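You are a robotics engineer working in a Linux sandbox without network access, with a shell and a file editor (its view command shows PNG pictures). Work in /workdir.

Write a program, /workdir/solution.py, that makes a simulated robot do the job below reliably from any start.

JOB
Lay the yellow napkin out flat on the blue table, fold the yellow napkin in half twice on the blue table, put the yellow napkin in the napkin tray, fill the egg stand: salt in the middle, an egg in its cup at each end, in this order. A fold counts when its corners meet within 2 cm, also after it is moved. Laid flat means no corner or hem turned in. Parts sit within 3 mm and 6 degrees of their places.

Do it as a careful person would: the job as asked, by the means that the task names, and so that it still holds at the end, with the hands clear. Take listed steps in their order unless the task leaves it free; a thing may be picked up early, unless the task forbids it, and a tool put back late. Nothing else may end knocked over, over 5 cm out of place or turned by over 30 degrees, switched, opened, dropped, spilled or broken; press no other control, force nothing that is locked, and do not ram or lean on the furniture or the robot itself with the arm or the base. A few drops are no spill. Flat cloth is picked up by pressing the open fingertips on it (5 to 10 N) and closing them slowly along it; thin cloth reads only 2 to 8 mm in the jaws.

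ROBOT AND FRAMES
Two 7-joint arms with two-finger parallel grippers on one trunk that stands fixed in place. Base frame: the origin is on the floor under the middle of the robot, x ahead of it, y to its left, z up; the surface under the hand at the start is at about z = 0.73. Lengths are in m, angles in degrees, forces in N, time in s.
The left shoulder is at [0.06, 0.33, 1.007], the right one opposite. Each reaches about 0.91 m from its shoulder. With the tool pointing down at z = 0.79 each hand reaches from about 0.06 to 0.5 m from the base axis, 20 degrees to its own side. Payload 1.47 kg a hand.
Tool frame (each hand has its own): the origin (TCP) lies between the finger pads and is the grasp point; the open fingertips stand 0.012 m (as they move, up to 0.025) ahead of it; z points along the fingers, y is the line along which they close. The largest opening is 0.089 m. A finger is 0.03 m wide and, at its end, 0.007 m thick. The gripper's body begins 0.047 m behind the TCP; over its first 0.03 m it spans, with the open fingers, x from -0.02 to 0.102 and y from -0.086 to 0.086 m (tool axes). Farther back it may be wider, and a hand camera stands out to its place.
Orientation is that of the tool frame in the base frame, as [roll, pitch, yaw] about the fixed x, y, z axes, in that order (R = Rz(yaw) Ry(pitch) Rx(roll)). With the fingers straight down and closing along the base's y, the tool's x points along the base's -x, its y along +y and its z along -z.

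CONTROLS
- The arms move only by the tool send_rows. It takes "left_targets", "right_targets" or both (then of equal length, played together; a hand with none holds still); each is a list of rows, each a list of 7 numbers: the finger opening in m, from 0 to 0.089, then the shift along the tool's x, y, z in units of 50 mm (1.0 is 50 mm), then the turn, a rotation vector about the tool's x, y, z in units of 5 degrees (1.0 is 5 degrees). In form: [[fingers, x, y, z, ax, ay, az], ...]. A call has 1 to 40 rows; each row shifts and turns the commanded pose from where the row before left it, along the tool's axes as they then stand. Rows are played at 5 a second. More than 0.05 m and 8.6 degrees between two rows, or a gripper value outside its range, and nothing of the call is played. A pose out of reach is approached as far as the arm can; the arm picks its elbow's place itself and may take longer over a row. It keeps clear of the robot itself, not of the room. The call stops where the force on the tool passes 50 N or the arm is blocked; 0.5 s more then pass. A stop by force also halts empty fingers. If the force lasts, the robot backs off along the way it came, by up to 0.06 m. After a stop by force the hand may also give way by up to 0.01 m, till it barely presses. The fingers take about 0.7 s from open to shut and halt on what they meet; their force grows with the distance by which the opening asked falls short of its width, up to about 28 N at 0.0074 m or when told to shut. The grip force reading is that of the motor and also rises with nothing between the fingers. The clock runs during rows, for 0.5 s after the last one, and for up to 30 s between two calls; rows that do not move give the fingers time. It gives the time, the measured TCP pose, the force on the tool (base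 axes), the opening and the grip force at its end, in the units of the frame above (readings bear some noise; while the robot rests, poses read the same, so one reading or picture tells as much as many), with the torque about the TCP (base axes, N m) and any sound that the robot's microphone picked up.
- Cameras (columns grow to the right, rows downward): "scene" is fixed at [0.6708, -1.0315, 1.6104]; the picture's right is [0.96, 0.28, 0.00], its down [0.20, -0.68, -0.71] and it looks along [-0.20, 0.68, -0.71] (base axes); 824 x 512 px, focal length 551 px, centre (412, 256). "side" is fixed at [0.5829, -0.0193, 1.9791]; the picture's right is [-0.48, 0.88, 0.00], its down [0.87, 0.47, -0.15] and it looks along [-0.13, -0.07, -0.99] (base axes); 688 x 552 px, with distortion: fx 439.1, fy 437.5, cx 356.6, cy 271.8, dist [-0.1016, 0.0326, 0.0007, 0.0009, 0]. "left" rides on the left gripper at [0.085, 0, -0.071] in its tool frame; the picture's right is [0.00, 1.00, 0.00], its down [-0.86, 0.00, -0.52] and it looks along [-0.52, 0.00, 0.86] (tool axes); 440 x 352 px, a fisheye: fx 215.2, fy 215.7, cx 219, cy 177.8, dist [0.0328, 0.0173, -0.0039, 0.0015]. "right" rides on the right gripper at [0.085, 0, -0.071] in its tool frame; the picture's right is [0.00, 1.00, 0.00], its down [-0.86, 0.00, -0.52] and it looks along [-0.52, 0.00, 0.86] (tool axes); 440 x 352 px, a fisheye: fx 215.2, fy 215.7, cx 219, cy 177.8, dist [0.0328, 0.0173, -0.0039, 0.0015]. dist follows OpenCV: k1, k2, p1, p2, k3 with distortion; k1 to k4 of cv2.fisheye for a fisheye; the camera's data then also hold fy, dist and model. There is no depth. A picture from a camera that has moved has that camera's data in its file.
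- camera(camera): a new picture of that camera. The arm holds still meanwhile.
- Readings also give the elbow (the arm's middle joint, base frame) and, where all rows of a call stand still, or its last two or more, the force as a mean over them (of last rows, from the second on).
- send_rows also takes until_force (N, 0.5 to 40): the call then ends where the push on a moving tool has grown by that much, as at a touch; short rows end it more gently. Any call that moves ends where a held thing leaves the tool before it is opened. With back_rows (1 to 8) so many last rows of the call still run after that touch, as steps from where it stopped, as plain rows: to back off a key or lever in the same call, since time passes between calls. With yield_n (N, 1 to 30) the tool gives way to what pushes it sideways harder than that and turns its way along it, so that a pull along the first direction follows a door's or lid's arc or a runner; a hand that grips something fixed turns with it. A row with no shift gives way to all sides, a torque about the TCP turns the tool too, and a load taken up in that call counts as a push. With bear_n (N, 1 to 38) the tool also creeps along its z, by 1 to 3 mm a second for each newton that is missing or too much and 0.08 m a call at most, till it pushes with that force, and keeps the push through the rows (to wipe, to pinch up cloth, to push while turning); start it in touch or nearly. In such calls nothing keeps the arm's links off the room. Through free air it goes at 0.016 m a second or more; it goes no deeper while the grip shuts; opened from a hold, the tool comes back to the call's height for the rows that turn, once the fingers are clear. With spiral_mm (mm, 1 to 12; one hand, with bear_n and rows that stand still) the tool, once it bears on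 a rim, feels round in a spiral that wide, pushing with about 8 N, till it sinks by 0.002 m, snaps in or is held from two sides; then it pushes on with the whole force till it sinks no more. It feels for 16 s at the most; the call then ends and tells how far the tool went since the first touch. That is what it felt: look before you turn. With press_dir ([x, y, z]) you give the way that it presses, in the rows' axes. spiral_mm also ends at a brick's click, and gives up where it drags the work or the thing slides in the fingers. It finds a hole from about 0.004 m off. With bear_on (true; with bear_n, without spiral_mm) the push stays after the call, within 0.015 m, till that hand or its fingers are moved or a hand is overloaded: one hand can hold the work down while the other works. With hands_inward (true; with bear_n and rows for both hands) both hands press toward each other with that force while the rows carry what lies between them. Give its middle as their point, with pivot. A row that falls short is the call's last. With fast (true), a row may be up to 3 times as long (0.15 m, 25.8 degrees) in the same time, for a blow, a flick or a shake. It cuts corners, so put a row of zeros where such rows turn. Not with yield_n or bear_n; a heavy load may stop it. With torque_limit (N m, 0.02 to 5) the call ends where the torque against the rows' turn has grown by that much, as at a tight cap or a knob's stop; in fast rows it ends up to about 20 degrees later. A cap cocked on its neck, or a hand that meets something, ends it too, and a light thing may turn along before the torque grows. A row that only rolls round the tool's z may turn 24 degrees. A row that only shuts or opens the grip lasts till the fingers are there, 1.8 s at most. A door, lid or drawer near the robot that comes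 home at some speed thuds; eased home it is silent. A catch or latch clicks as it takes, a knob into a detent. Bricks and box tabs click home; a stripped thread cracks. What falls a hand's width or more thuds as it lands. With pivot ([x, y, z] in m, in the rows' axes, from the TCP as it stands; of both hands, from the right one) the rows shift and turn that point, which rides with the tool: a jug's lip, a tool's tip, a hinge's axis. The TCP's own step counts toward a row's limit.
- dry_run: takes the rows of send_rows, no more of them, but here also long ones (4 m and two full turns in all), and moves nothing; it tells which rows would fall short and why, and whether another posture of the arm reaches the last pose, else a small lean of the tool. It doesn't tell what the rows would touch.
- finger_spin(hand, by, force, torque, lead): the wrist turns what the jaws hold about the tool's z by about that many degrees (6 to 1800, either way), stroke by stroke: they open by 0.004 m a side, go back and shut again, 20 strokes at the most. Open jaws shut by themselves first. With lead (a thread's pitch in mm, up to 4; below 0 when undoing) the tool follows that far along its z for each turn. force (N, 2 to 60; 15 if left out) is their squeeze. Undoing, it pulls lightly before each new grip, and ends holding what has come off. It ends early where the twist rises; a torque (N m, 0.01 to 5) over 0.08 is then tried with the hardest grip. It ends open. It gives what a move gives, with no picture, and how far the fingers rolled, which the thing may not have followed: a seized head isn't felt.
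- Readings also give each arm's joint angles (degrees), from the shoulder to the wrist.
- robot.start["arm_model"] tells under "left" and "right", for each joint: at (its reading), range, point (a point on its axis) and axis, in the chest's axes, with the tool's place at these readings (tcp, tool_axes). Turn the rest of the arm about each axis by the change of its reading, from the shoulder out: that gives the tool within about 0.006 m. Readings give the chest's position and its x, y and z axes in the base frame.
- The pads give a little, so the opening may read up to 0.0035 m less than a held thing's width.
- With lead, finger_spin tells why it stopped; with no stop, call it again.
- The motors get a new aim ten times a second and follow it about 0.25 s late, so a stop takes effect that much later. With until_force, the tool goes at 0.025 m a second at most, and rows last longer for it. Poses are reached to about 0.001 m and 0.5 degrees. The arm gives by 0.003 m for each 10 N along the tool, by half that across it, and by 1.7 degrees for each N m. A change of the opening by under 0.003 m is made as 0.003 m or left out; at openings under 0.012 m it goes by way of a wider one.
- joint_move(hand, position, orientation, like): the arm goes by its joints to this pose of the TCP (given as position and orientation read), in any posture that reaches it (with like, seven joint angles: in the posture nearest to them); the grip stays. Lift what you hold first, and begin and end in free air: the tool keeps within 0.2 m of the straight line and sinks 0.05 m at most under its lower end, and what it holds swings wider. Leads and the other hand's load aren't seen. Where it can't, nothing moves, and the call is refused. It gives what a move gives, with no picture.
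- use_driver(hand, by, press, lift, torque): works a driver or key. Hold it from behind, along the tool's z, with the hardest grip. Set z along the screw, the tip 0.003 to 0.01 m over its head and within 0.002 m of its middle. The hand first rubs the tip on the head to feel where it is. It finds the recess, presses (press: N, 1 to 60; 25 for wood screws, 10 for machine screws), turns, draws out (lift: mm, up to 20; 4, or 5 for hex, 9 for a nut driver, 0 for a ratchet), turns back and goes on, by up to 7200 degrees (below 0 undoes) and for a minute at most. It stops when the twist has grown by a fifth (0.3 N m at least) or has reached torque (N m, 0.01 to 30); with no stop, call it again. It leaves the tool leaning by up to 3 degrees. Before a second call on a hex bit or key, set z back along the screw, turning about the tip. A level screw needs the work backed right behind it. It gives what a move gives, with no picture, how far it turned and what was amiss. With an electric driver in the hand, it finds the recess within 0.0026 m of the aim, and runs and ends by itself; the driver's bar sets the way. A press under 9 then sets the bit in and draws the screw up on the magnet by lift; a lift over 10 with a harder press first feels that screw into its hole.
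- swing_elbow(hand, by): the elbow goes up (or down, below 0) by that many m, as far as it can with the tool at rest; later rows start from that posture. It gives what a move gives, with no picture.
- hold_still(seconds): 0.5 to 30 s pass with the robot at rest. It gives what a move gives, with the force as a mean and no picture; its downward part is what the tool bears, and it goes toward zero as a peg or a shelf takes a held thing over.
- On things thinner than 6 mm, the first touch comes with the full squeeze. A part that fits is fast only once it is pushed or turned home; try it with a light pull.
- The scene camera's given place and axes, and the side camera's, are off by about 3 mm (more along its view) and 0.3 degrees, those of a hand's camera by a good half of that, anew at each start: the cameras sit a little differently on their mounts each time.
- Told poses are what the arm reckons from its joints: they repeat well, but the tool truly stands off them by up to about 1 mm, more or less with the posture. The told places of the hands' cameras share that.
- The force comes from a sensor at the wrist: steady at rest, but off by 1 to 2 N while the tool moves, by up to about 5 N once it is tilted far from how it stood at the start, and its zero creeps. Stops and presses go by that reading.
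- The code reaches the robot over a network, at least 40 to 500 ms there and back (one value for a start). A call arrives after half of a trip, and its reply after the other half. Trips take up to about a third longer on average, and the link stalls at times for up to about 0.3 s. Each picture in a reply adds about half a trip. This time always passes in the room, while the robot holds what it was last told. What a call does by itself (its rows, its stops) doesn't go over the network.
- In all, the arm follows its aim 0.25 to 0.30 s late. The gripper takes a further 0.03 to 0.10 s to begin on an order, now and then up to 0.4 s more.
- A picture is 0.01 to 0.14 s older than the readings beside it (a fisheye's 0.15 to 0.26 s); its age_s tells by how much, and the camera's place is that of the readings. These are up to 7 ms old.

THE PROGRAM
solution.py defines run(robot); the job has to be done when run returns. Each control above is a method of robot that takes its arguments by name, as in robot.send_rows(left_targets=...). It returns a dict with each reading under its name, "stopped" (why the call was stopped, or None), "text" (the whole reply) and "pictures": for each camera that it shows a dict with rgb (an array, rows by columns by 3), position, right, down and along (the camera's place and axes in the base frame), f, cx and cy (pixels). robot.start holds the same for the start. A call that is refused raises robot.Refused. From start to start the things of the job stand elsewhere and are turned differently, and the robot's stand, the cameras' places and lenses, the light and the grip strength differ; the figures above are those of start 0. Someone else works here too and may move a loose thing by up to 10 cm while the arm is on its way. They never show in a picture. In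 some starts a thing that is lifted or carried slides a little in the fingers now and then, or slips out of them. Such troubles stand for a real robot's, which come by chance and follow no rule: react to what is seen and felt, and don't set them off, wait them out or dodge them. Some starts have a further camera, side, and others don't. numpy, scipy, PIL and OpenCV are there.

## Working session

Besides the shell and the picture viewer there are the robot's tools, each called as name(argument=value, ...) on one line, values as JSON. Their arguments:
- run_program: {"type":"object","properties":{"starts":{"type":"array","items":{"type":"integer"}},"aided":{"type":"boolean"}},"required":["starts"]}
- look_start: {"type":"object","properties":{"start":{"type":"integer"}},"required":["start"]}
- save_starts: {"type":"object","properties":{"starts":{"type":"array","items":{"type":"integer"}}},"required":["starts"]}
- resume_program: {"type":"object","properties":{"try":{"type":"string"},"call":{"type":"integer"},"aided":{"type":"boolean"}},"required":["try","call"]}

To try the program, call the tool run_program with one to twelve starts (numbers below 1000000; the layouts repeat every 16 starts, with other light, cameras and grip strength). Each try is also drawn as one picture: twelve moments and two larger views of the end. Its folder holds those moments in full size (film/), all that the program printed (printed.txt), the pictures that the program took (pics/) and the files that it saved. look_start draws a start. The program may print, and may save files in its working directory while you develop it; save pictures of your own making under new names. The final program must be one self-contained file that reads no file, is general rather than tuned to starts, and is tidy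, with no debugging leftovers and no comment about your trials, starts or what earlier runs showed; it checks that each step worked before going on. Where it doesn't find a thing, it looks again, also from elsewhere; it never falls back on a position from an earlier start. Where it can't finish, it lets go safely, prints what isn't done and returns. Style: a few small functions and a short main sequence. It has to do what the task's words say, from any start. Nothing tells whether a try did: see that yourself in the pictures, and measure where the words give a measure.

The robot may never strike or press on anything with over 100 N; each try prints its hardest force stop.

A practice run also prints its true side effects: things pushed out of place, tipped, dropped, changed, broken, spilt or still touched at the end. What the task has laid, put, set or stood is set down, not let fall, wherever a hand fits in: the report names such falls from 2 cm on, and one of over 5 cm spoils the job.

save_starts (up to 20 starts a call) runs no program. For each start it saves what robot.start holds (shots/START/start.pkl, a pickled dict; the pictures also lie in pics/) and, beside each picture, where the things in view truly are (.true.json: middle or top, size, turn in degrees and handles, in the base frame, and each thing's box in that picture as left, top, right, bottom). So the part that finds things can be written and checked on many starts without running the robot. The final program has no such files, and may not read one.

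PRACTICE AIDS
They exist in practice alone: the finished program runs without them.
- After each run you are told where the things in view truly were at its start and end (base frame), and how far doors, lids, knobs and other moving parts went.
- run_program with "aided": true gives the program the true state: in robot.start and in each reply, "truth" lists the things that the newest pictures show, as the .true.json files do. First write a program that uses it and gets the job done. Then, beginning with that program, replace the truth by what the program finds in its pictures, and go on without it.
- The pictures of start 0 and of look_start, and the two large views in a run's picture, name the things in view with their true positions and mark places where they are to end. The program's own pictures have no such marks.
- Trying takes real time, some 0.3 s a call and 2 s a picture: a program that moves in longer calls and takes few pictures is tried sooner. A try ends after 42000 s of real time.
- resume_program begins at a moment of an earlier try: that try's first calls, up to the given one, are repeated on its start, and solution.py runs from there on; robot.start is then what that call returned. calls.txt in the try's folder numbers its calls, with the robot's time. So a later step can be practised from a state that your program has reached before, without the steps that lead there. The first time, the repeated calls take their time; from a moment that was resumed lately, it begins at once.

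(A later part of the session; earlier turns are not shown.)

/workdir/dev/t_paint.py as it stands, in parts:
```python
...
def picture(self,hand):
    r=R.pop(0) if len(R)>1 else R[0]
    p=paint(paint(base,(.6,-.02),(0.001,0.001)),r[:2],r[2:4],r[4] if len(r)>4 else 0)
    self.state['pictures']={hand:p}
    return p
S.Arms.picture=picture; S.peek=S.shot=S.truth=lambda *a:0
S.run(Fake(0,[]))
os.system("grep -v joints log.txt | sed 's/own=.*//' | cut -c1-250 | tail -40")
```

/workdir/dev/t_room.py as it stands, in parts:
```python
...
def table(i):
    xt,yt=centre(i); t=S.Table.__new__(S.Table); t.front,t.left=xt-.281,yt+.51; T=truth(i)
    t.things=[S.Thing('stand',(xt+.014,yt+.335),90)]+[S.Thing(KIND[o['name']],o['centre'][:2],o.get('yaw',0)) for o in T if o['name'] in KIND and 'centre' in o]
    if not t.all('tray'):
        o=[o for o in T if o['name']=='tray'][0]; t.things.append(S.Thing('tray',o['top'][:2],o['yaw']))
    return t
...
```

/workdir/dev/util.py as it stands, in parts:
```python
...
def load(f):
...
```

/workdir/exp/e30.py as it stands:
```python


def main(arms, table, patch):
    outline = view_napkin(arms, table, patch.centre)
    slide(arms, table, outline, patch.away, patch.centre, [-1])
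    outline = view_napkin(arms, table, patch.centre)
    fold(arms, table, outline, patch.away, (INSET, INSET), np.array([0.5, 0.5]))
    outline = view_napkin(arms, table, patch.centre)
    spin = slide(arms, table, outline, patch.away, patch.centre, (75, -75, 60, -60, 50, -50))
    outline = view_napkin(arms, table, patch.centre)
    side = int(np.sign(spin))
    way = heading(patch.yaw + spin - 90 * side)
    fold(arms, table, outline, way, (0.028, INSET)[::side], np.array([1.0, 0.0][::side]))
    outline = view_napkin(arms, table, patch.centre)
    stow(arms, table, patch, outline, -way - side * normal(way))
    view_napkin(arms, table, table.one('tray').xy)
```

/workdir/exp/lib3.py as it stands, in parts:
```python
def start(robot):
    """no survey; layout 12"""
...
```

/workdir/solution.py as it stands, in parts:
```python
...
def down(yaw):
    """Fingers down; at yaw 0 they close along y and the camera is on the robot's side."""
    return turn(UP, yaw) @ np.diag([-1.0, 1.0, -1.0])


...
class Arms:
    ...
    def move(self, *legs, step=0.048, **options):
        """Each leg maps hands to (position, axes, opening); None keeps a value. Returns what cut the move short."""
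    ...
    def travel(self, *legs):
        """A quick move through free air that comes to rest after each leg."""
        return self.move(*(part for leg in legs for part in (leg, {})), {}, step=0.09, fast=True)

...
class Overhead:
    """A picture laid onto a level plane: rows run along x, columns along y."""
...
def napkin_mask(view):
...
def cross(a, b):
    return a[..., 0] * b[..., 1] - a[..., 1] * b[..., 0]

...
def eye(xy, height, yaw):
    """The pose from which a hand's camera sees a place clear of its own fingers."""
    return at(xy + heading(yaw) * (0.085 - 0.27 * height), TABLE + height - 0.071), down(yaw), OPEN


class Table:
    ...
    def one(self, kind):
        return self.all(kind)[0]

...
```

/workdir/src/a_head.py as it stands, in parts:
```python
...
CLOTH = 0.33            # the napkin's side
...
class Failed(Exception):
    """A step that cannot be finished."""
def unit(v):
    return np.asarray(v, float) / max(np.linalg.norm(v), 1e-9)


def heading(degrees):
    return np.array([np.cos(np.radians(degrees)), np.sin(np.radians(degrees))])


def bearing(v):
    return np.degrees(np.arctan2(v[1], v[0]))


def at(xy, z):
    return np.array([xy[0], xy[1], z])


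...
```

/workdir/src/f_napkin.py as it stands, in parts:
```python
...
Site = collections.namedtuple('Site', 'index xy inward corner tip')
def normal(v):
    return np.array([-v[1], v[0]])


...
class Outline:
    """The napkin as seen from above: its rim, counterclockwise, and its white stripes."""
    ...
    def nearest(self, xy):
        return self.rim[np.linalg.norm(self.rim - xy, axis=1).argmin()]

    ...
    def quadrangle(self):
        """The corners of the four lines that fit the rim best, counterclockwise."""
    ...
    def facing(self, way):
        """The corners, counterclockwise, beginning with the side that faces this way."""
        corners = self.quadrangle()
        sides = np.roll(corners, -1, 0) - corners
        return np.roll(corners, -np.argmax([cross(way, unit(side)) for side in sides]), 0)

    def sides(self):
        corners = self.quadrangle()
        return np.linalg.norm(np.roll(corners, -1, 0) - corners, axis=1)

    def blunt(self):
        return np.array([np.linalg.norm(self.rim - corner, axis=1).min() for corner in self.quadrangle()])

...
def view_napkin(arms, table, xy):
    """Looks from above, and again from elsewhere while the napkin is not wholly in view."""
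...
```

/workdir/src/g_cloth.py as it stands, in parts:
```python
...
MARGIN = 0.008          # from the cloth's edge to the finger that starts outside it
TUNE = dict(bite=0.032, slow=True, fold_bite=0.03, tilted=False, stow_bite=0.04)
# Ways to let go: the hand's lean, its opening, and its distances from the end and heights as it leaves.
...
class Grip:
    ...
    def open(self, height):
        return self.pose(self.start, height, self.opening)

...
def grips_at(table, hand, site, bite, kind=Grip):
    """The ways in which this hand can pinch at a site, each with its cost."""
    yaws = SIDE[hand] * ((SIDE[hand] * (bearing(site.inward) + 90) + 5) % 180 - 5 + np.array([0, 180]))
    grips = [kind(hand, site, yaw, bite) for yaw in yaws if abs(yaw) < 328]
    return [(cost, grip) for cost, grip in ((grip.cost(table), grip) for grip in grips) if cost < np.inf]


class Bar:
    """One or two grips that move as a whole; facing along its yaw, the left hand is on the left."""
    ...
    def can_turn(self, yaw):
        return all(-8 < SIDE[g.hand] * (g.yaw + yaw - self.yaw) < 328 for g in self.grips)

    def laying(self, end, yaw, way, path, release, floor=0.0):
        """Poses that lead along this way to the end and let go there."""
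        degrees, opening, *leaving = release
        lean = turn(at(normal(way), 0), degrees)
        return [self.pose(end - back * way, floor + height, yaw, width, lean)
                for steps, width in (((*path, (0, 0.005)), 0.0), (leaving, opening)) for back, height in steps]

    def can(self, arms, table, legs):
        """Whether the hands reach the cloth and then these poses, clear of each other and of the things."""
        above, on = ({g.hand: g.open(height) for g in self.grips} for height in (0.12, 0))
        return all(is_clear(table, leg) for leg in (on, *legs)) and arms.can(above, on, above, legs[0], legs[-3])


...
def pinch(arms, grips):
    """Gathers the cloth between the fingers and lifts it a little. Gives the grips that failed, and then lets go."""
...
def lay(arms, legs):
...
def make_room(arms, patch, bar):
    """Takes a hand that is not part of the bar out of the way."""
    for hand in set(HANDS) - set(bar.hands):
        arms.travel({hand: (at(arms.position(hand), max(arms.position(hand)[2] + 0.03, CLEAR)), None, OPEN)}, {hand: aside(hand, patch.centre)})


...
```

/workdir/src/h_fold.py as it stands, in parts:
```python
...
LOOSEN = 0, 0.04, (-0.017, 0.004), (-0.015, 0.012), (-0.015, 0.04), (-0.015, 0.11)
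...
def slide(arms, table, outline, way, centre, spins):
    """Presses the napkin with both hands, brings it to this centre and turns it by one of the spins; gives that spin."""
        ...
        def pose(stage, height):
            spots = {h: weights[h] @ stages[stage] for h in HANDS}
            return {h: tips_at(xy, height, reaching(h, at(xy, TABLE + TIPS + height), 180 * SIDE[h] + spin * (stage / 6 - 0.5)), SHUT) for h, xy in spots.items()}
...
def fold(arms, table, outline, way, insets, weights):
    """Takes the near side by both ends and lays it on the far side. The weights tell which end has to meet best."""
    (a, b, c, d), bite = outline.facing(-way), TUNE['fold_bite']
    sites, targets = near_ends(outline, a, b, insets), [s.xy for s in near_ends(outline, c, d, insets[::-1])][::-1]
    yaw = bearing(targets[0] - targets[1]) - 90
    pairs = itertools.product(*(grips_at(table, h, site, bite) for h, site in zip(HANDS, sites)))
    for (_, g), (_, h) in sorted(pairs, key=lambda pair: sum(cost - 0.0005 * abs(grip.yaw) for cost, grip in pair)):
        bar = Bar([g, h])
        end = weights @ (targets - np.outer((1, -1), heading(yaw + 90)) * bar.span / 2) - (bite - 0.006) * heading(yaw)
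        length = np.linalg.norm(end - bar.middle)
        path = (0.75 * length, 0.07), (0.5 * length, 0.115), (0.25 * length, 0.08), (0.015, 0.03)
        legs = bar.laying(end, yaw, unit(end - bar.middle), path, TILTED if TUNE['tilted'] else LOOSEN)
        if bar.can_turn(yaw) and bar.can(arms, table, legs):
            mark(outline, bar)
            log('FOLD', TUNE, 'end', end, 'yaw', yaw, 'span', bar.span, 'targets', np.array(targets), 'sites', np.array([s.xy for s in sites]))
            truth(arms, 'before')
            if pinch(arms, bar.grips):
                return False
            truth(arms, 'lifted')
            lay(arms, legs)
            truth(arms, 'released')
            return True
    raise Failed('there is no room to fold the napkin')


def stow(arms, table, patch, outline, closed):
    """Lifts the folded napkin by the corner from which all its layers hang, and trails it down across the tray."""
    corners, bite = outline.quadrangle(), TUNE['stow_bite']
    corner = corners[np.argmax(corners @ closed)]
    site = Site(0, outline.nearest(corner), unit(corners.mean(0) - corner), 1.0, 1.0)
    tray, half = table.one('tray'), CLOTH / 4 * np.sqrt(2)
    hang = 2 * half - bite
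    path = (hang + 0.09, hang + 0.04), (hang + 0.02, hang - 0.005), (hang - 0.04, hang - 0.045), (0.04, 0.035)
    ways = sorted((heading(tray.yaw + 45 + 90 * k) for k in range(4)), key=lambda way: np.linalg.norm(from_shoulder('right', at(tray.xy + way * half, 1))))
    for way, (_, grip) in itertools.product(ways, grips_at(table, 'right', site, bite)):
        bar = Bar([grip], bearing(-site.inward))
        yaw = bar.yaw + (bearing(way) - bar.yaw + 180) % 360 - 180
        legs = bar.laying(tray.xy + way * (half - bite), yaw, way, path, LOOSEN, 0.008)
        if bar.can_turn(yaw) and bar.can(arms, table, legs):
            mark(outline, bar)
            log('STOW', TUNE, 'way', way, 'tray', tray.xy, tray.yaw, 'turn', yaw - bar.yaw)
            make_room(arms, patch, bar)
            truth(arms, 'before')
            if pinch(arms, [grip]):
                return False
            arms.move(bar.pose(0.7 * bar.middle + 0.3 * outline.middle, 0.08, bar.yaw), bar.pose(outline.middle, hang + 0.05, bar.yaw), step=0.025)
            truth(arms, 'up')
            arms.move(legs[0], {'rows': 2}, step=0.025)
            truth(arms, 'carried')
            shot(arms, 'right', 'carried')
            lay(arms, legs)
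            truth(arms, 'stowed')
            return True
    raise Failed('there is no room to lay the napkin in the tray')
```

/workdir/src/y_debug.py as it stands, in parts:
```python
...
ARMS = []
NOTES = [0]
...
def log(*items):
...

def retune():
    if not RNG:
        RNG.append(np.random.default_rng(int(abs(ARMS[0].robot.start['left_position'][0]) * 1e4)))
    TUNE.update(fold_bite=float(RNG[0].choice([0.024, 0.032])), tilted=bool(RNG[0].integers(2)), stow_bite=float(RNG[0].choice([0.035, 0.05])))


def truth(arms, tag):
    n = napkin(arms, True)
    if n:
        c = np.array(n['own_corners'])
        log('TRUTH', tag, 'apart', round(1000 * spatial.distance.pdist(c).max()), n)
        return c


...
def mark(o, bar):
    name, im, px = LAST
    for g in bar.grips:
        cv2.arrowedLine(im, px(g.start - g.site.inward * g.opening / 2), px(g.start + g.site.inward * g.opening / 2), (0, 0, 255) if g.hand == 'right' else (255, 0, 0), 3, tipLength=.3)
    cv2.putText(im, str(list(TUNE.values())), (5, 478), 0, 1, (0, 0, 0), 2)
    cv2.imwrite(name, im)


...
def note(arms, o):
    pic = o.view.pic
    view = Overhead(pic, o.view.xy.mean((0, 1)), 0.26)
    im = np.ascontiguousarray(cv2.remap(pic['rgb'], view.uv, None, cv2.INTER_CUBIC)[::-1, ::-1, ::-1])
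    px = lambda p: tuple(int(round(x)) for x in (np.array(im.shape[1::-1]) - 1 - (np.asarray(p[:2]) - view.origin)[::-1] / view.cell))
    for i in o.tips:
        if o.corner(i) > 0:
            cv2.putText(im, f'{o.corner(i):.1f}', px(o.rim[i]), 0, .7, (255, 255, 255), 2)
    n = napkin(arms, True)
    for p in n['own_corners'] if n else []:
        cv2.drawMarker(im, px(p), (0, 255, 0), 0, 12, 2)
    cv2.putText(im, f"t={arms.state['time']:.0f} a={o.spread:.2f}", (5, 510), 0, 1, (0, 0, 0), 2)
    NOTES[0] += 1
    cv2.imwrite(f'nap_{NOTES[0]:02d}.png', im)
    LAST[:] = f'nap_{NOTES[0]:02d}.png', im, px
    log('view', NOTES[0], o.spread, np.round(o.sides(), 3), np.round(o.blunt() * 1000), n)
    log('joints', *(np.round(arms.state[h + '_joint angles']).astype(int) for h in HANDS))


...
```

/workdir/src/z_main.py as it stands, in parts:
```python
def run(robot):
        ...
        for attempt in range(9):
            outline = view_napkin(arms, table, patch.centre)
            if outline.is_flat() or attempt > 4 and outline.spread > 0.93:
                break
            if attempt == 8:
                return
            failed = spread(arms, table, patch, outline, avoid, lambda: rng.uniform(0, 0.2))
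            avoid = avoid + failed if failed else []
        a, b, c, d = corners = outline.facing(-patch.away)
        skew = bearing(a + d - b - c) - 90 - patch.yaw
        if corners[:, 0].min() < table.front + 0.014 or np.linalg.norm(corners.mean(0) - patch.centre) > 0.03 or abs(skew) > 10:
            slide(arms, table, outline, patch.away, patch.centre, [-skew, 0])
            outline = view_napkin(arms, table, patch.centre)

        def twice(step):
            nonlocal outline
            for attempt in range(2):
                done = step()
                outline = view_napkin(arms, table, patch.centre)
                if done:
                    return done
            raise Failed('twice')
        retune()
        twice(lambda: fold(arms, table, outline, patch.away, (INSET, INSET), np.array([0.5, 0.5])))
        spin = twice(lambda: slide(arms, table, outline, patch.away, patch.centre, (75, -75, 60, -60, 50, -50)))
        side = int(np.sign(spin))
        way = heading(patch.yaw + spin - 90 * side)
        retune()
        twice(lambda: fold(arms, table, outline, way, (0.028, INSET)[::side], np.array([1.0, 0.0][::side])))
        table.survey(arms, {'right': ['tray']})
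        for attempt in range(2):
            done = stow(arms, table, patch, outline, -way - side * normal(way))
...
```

View /workdir/v/a.png

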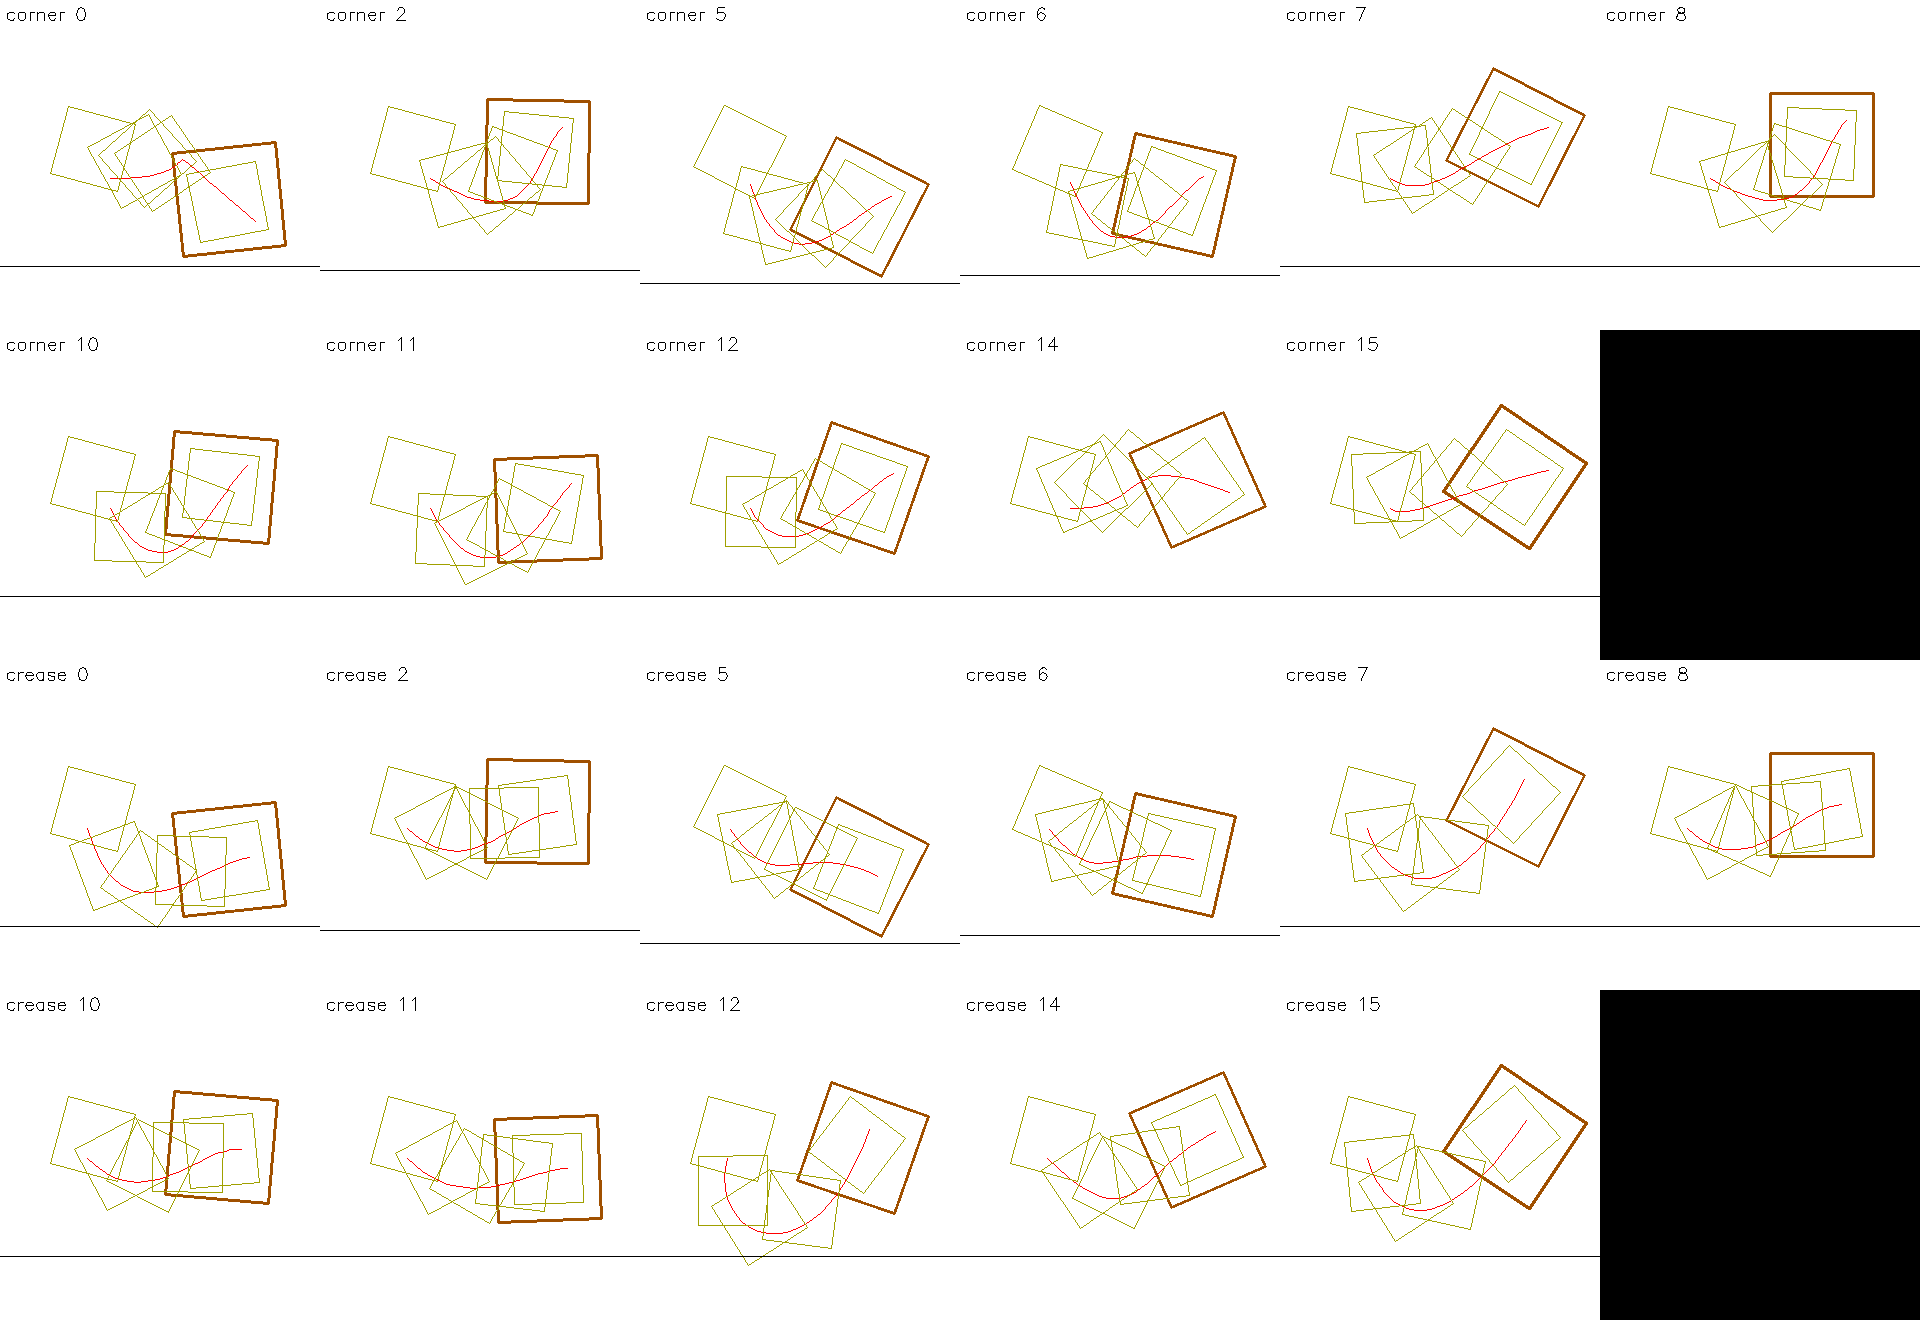

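```bash
cd /workdir && python3 - <<'E'
p='/workdir/src/h_fold.py'; s=open(p).read()
s=s[:s.index('def stow(')]+'''def towing(table, start, yaw, end, way, trail):
    """Curves that tow the napkin from the start to the end so that it comes to lie this way: (cost, places, its yaws)."""
    t = np.linspace(0, 1, 25)[:, None]
    for lead, swing, run in itertools.product((0.06, 0.12, 0.2, 0.3), (-60, -30, 0, 30, 60), (0.1, 0.2, 0.3, 0.4)):
        path = (1 - t) ** 3 * start + 3 * t * (1 - t) * ((1 - t) * (start + lead * heading(yaw + swing)) + t * (end - run * way)) + t ** 3 * end
        yaws, sharpest = [yaw], 0
        for step in np.diff(path, axis=0):
            sharpest = max(sharpest, abs(wrapped(bearing(step) - yaws[-1])))
            yaws.append(yaws[-1] + np.degrees(cross(heading(yaws[-1]), step) / trail))
        astray = max(0, table.front + 0.08 - path[:, 0].min()) + 0.3 * max(0, path[:, 0].max() - 0.7)
        yield abs(wrapped(yaws[-1] - bearing(way))) + max(0, sharpest - 60) + 0.2 * sharpest + 1000 * astray, path, yaws


def stow(arms, table, patch, outline, crease, closed):
    """Raises the folded napkin by the corner from which all its layers hang, and tows it over the tray's rim."""
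    corners, bite, tray, high = outline.quadrangle(), TUNE['stow_bite'], table.one('tray'), TUNE['high']
    if TUNE['corner']:
        corner, half, base = corners[np.argmax(corners @ closed)], CLOTH / 4 * np.sqrt(2), 45
        site = Site(0, outline.nearest(corner), unit(corners.mean(0) - corner), 1.0, 1.0)
    else:
        (a, b, c, d), half, base = outline.facing(crease), CLOTH / 4, 0
        site = Site(0, outline.nearest((a + b) / 2), normal(unit(b - a)), 0.0, 0.0)
    ways = [heading(tray.yaw + base + 90 * k) for k in range(4)]
    tows = [tow for way in ways for tow in towing(table, site.xy + bite * site.inward, bearing(-site.inward), tray.xy + way * (half - bite + 0.008), way, 0.135 if high < 0.15 else 0.05)]
    for (cost, path, yaws), (_, grip) in itertools.product(sorted(tows, key=lambda tow: tow[0])[:20], grips_at(table, 'right', site, bite)):
        bar = Bar([grip], yaws[0])
        gone = np.r_[0, np.cumsum(np.linalg.norm(np.diff(path, axis=0), axis=1))]
        heights = np.minimum(high, np.minimum(0.03 + 1.5 * gone, 0.013 + 0.9 * (gone[-1] - gone)))
        legs = [bar.pose(*stage) for stage in zip(path[1:-1], heights[1:], yaws[1:])] + bar.laying(path[-1], yaws[-1], heading(yaws[-1]), (), LOOSEN, 0.008)
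        if bar.can_turn(min(yaws)) and bar.can_turn(max(yaws)) and bar.can(arms, table, legs):
            mark(outline, bar)
            log('STOW', TUNE, 'cost', cost, 'tray', tray.xy, tray.yaw, 'turn', yaws[-1] - yaws[0])
            make_room(arms, patch, bar)
            truth(arms, 'before')
            if pinch(arms, [grip]):
                return False
            truth(arms, 'lifted')
            for part in (legs[:8], legs[8:13], legs[13:18]):
                arms.move(*part, step=0.025)
                truth(arms, 'towed')
            lay(arms, legs[18:])
            truth(arms, 'stowed')
            return True
    raise Failed('there is no room to lay the napkin in the tray')
'''
s=s.replace("(bite - 0.006) * heading(yaw)","(bite - 0.011) * heading(yaw)")
open(p,'w').write(s)
p='/workdir/src/a_head.py'; s=open(p).read()
s=s.replace('''def at(xy, z):''','''def wrapped(degrees):
    return (degrees + 180) % 360 - 180


def at(xy, z):''')
open(p,'w').write(s)
p='/workdir/src/g_cloth.py'; s=open(p).read()
s=s.replace("stow_bite=0.04)","stow_bite=0.04, corner=True, high=0.09)")
open(p,'w').write(s)
p='/workdir/src/f_napkin.py'; s=open(p).read()
s+='''

def calibrate_right(arms, xy):
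    """Finds how the right camera sits on its mount: its error turns with the hand, the napkin does not."""
    middles = []
    for yaw in (-270, -90):
        arms.travel({'right': eye(xy, 0.42, yaw)})
        view = Overhead(arms.picture('right'), xy, 0.3)
        middles.append(Outline(view, napkin_mask(view)).quadrangle().mean(0))
    if np.linalg.norm(middles[1] - middles[0]) < 0.016:
        arms.lens_offset['right'] += down(-270).T @ at(middles[1] - middles[0], 0) / 2
    log('lens right', arms.lens_offset['right'] * 1000)
'''
open(p,'w').write(s)
p='/workdir/src/y_debug.py'; s=open(p).read()
a=s.index('def retune'); b=s.index('def truth')
s=s[:a]+'''SCENES = [(.67, -1.03), (.76, -1.04), (.48, .76), (.62, .54), (.76, .59), (.15, -.87), (.75, -.92), (.71, .47), (.5, 1.14), (.01, .42), (.7, .74), (.63, 1.24), (.72, -.97), (.72, -.93), (.61, .96), (.76, .96)]


def layout():
    return int(np.linalg.norm(np.array(SCENES) - ARMS[0].robot.start['pictures']['scene']['position'][:2], axis=1).argmin())


def retune(stage):
    order = [0, 1, 2, 3, 4, 5, 6, 7, 9, 10, 14, 15, 8, 11, 12, 13]
    k = order.index(layout())
    TUNE.update(fold_bite=(0.024, 0.033, 0.044)[(k + stage * (1 + k // 6)) % 3], tilted=bool((k // 3 + stage) % 2))
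    TUNE['corner'], TUNE['high'] = ((True, 0.09), (False, 0.075), (False, 0.19))[(k + k // 3) % 3]


'''+s[b:]
s=s.replace("log('view', NOTES[0], o.spread, np.round(o.sides(), 3), np.round(o.blunt() * 1000), n)","log('view', NOTES[0], o.spread, np.round(o.sides(), 3), np.round(o.blunt() * 1000), n)\n    log('quad', o.quadrangle())")
s=s.replace("str(list(TUNE.values())), (5, 478), 0, 1,","str(list(TUNE.values())[2:]), (5, 478), 0, .8,")
open(p,'w').write(s)
p='/workdir/src/z_main.py'; s=open(p).read()
s=s.replace("""        a, b, c, d = corners = outline.facing(-patch.away)
""","""        calibrate_right(arms, outline.middle)
        outline = view_napkin(arms, table, outline.middle)
        a, b, c, d = corners = outline.facing(-patch.away)
""")
s=s.replace("        retune()\n        twice(lambda: fold(arms, table, outline, patch.away","        retune(0)\n        twice(lambda: fold(arms, table, outline, patch.away").replace("retune()","retune(1)")
s=s.replace("outline, -way - side * normal(way))","outline, -way, -way - side * normal(way))")
s=s.replace("(75, -75, 60, -60, 50, -50)","(75, 60, 50, -75, -60, -50)")
open(p,'w').write(s)
p='/workdir/exp/e30.py'; s=open(p).read()
s=s.replace("outline, -way - side * normal(way))","outline, -way, -way - side * normal(way))")
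s=s.replace("    slide(arms, table, outline, patch.away, patch.centre, [-1])\n","    calibrate_right(arms, outline.middle)\n    retune(1)\n")
open('/workdir/exp/e31.py','w').write(s)
E
sh x.sh exp/lib3.py exp/e31.py && sed -i "s/S.run(Fake(0,\[\]))/S.layout=lambda:int(os.environ.get('K',0))\nS.run(Fake(0,[]))/" dev/t_paint.py && for K in 0 1 2; do K=$K python3 dev/t_paint.py .605,-.02,.33,.33 .605,-.02,.33,.33 .607,-.02,.33,.33 .605,-.02,.33,.33 .6875,-.02,.165,.33 .605,-.02,.165,.33,75 .685,-.04,.165,.165,75 | grep -v -E 'quad|view'| cut -c1-220; done; sh build.sh; python3 -c "
import sys;sys.path[:0]=['/workdir']
import solution as S,pickle,types
for k in range(16):
    S.ARMS[:]=[types.SimpleNamespace(robot=types.SimpleNamespace(start=pickle.load(open(f'/workdir/shots/{k}/start.pkl','rb'))))]
    S.retune(0); a=list(S.TUNE.values())[2:4]; S.retune(1); print(k,S.layout(),a,list(S.TUNE.values())[2:])"
```

```text
   8.0 lens right [0.0001, -1.0, 0.0]
  11.2 FOLD {'bite': 0.032, 'slow': True, 'fold_bite': 0.033, 'tilted': True, 'stow_bite': 0.04, 'corner': True, 'high': 0.09} end [0.7476, -0.0198] yaw 0.087 span 0.301 targets [[0.7693, 0.131], [0.7698, -0.1704]] sites
  19.8 pinch True [('l', [0.473, 0.131], 270, [0.0, 0.0]), ('r', [0.473, -0.17], -270, [0.0, 0.0])] [0.002, 0.002] [0.002, 0.002]
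  29.0 SLIDE 75 [-0.0665, -0.0005]
  43.4 FOLD {'bite': 0.032, 'slow': True, 'fold_bite': 0.033, 'tilted': True, 'stow_bite': 0.04, 'corner': True, 'high': 0.09} end [0.741, -0.0628] yaw -14.942 span 0.122 targets [[0.778, -0.0094], [0.7465, -0.1275]] sit
  52.0 pinch True [('l', [0.491, 0.067], 255, [0.0, 0.0]), ('r', [0.459, -0.051], -285, [0.0, 0.0])] [0.002, 0.002] [0.002, 0.002]
  61.4 STOW {'bite': 0.032, 'slow': True, 'fold_bite': 0.033, 'tilted': True, 'stow_bite': 0.04, 'corner': True, 'high': 0.09} cost 15.254 tray [0.678, -0.331] -109 turn 83.623
  71.8 pinch True [('r', [0.62, -0.077], -240, [0.0, 0.0])] [0.002] [0.002]
   8.0 lens right [0.0001, -1.0, 0.0]
  11.2 FOLD {'bite': 0.032, 'slow': True, 'fold_bite': 0.044, 'tilted': True, 'stow_bite': 0.04, 'corner': False, 'high': 0.075} end [0.7366, -0.0198] yaw 0.087 span 0.301 targets [[0.7693, 0.131], [0.7698, -0.1704]] sit
  20.2 pinch True [('l', [0.484, 0.131], 270, [0.0, 0.0]), ('r', [0.484, -0.17], -270, [0.0, 0.0])] [0.002, 0.002] [0.002, 0.002]
  29.0 SLIDE 75 [-0.0665, -0.0005]
  43.4 FOLD {'bite': 0.032, 'slow': True, 'fold_bite': 0.044, 'tilted': True, 'stow_bite': 0.04, 'corner': False, 'high': 0.075} end [0.7304, -0.06] yaw -14.942 span 0.122 targets [[0.778, -0.0094], [0.7465, -0.1275]] si
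  52.4 pinch True [('l', [0.502, 0.064], 255, [0.0, 0.0]), ('r', [0.47, -0.054], -285, [0.0, 0.0])] [0.002, 0.002] [0.002, 0.002]
  61.6 STOW {'bite': 0.032, 'slow': True, 'fold_bite': 0.044, 'tilted': True, 'stow_bite': 0.04, 'corner': False, 'high': 0.075} cost 35.389 tray [0.678, -0.331] -109 turn 106.103
  73.0 pinch True [('r', [0.644, -0.029], -105, [0.0, 0.0])] [0.002] [0.002]
   8.0 lens right [0.0001, -1.0, 0.0]
  11.2 FOLD {'bite': 0.032, 'slow': True, 'fold_bite': 0.024, 'tilted': True, 'stow_bite': 0.04, 'corner': False, 'high': 0.19} end [0.7566, -0.0197] yaw 0.087 span 0.301 targets [[0.7693, 0.131], [0.7698, -0.1704]] site
  19.4 pinch True [('l', [0.464, 0.131], 270, [0.0, 0.0]), ('r', [0.464, -0.17], -270, [0.0, 0.0])] [0.002, 0.002] [0.002, 0.002]
  28.8 SLIDE 75 [-0.0665, -0.0005]
  43.2 FOLD {'bite': 0.032, 'slow': True, 'fold_bite': 0.024, 'tilted': True, 'stow_bite': 0.04, 'corner': False, 'high': 0.19} end [0.7497, -0.0651] yaw -14.942 span 0.122 targets [[0.778, -0.0094], [0.7465, -0.1275]] s
  51.4 pinch True [('l', [0.482, 0.07], 255, [0.0, 0.0]), ('r', [0.451, -0.049], -285, [0.0, 0.0])] [0.002, 0.002] [0.002, 0.002]
  60.8 STOW {'bite': 0.032, 'slow': True, 'fold_bite': 0.024, 'tilted': True, 'stow_bite': 0.04, 'corner': False, 'high': 0.19} cost 15.240 tray [0.678, -0.331] -109 turn 173.944
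  71.2 pinch True [('r', [0.644, -0.029], -285, [0.0, 0.0])] [0.002] [0.002]
0 0 [0.024, False] [0.033, True, 0.04, True, 0.09]
1 1 [0.033, False] [0.044, True, 0.04, False, 0.075]
2 2 [0.044, False] [0.024, True, 0.04, False, 0.19]
3 3 [0.024, True] [0.033, False, 0.04, False, 0.075]
4 4 [0.033, True] [0.044, False, 0.04, False, 0.19]
5 5 [0.044, True] [0.024, False, 0.04, True, 0.09]
6 6 [0.024, False] [0.044, True, 0.04, False, 0.19]
7 7 [0.033, False] [0.024, True, 0.04, True, 0.09]
8 8 [0.024, False] [0.024, True, 0.04, False, 0.075]
9 9 [0.044, False] [0.033, True, 0.04, False, 0.075]
10 10 [0.024, True] [0.044, False, 0.04, True, 0.09]
11 11 [0.033, False] [0.033, True, 0.04, False, 0.19]
12 12 [0.044, False] [0.044, True, 0.04, True, 0.09]
13 13 [0.024, True] [0.024, False, 0.04, False, 0.19]
14 14 [0.033, True] [0.024, False, 0.04, False, 0.075]
15 15 [0.044, True] [0.033, False, 0.04, False, 0.19]
```

```bash
cd /workdir && cp -r src bak/031
```

```text
(no output)
```

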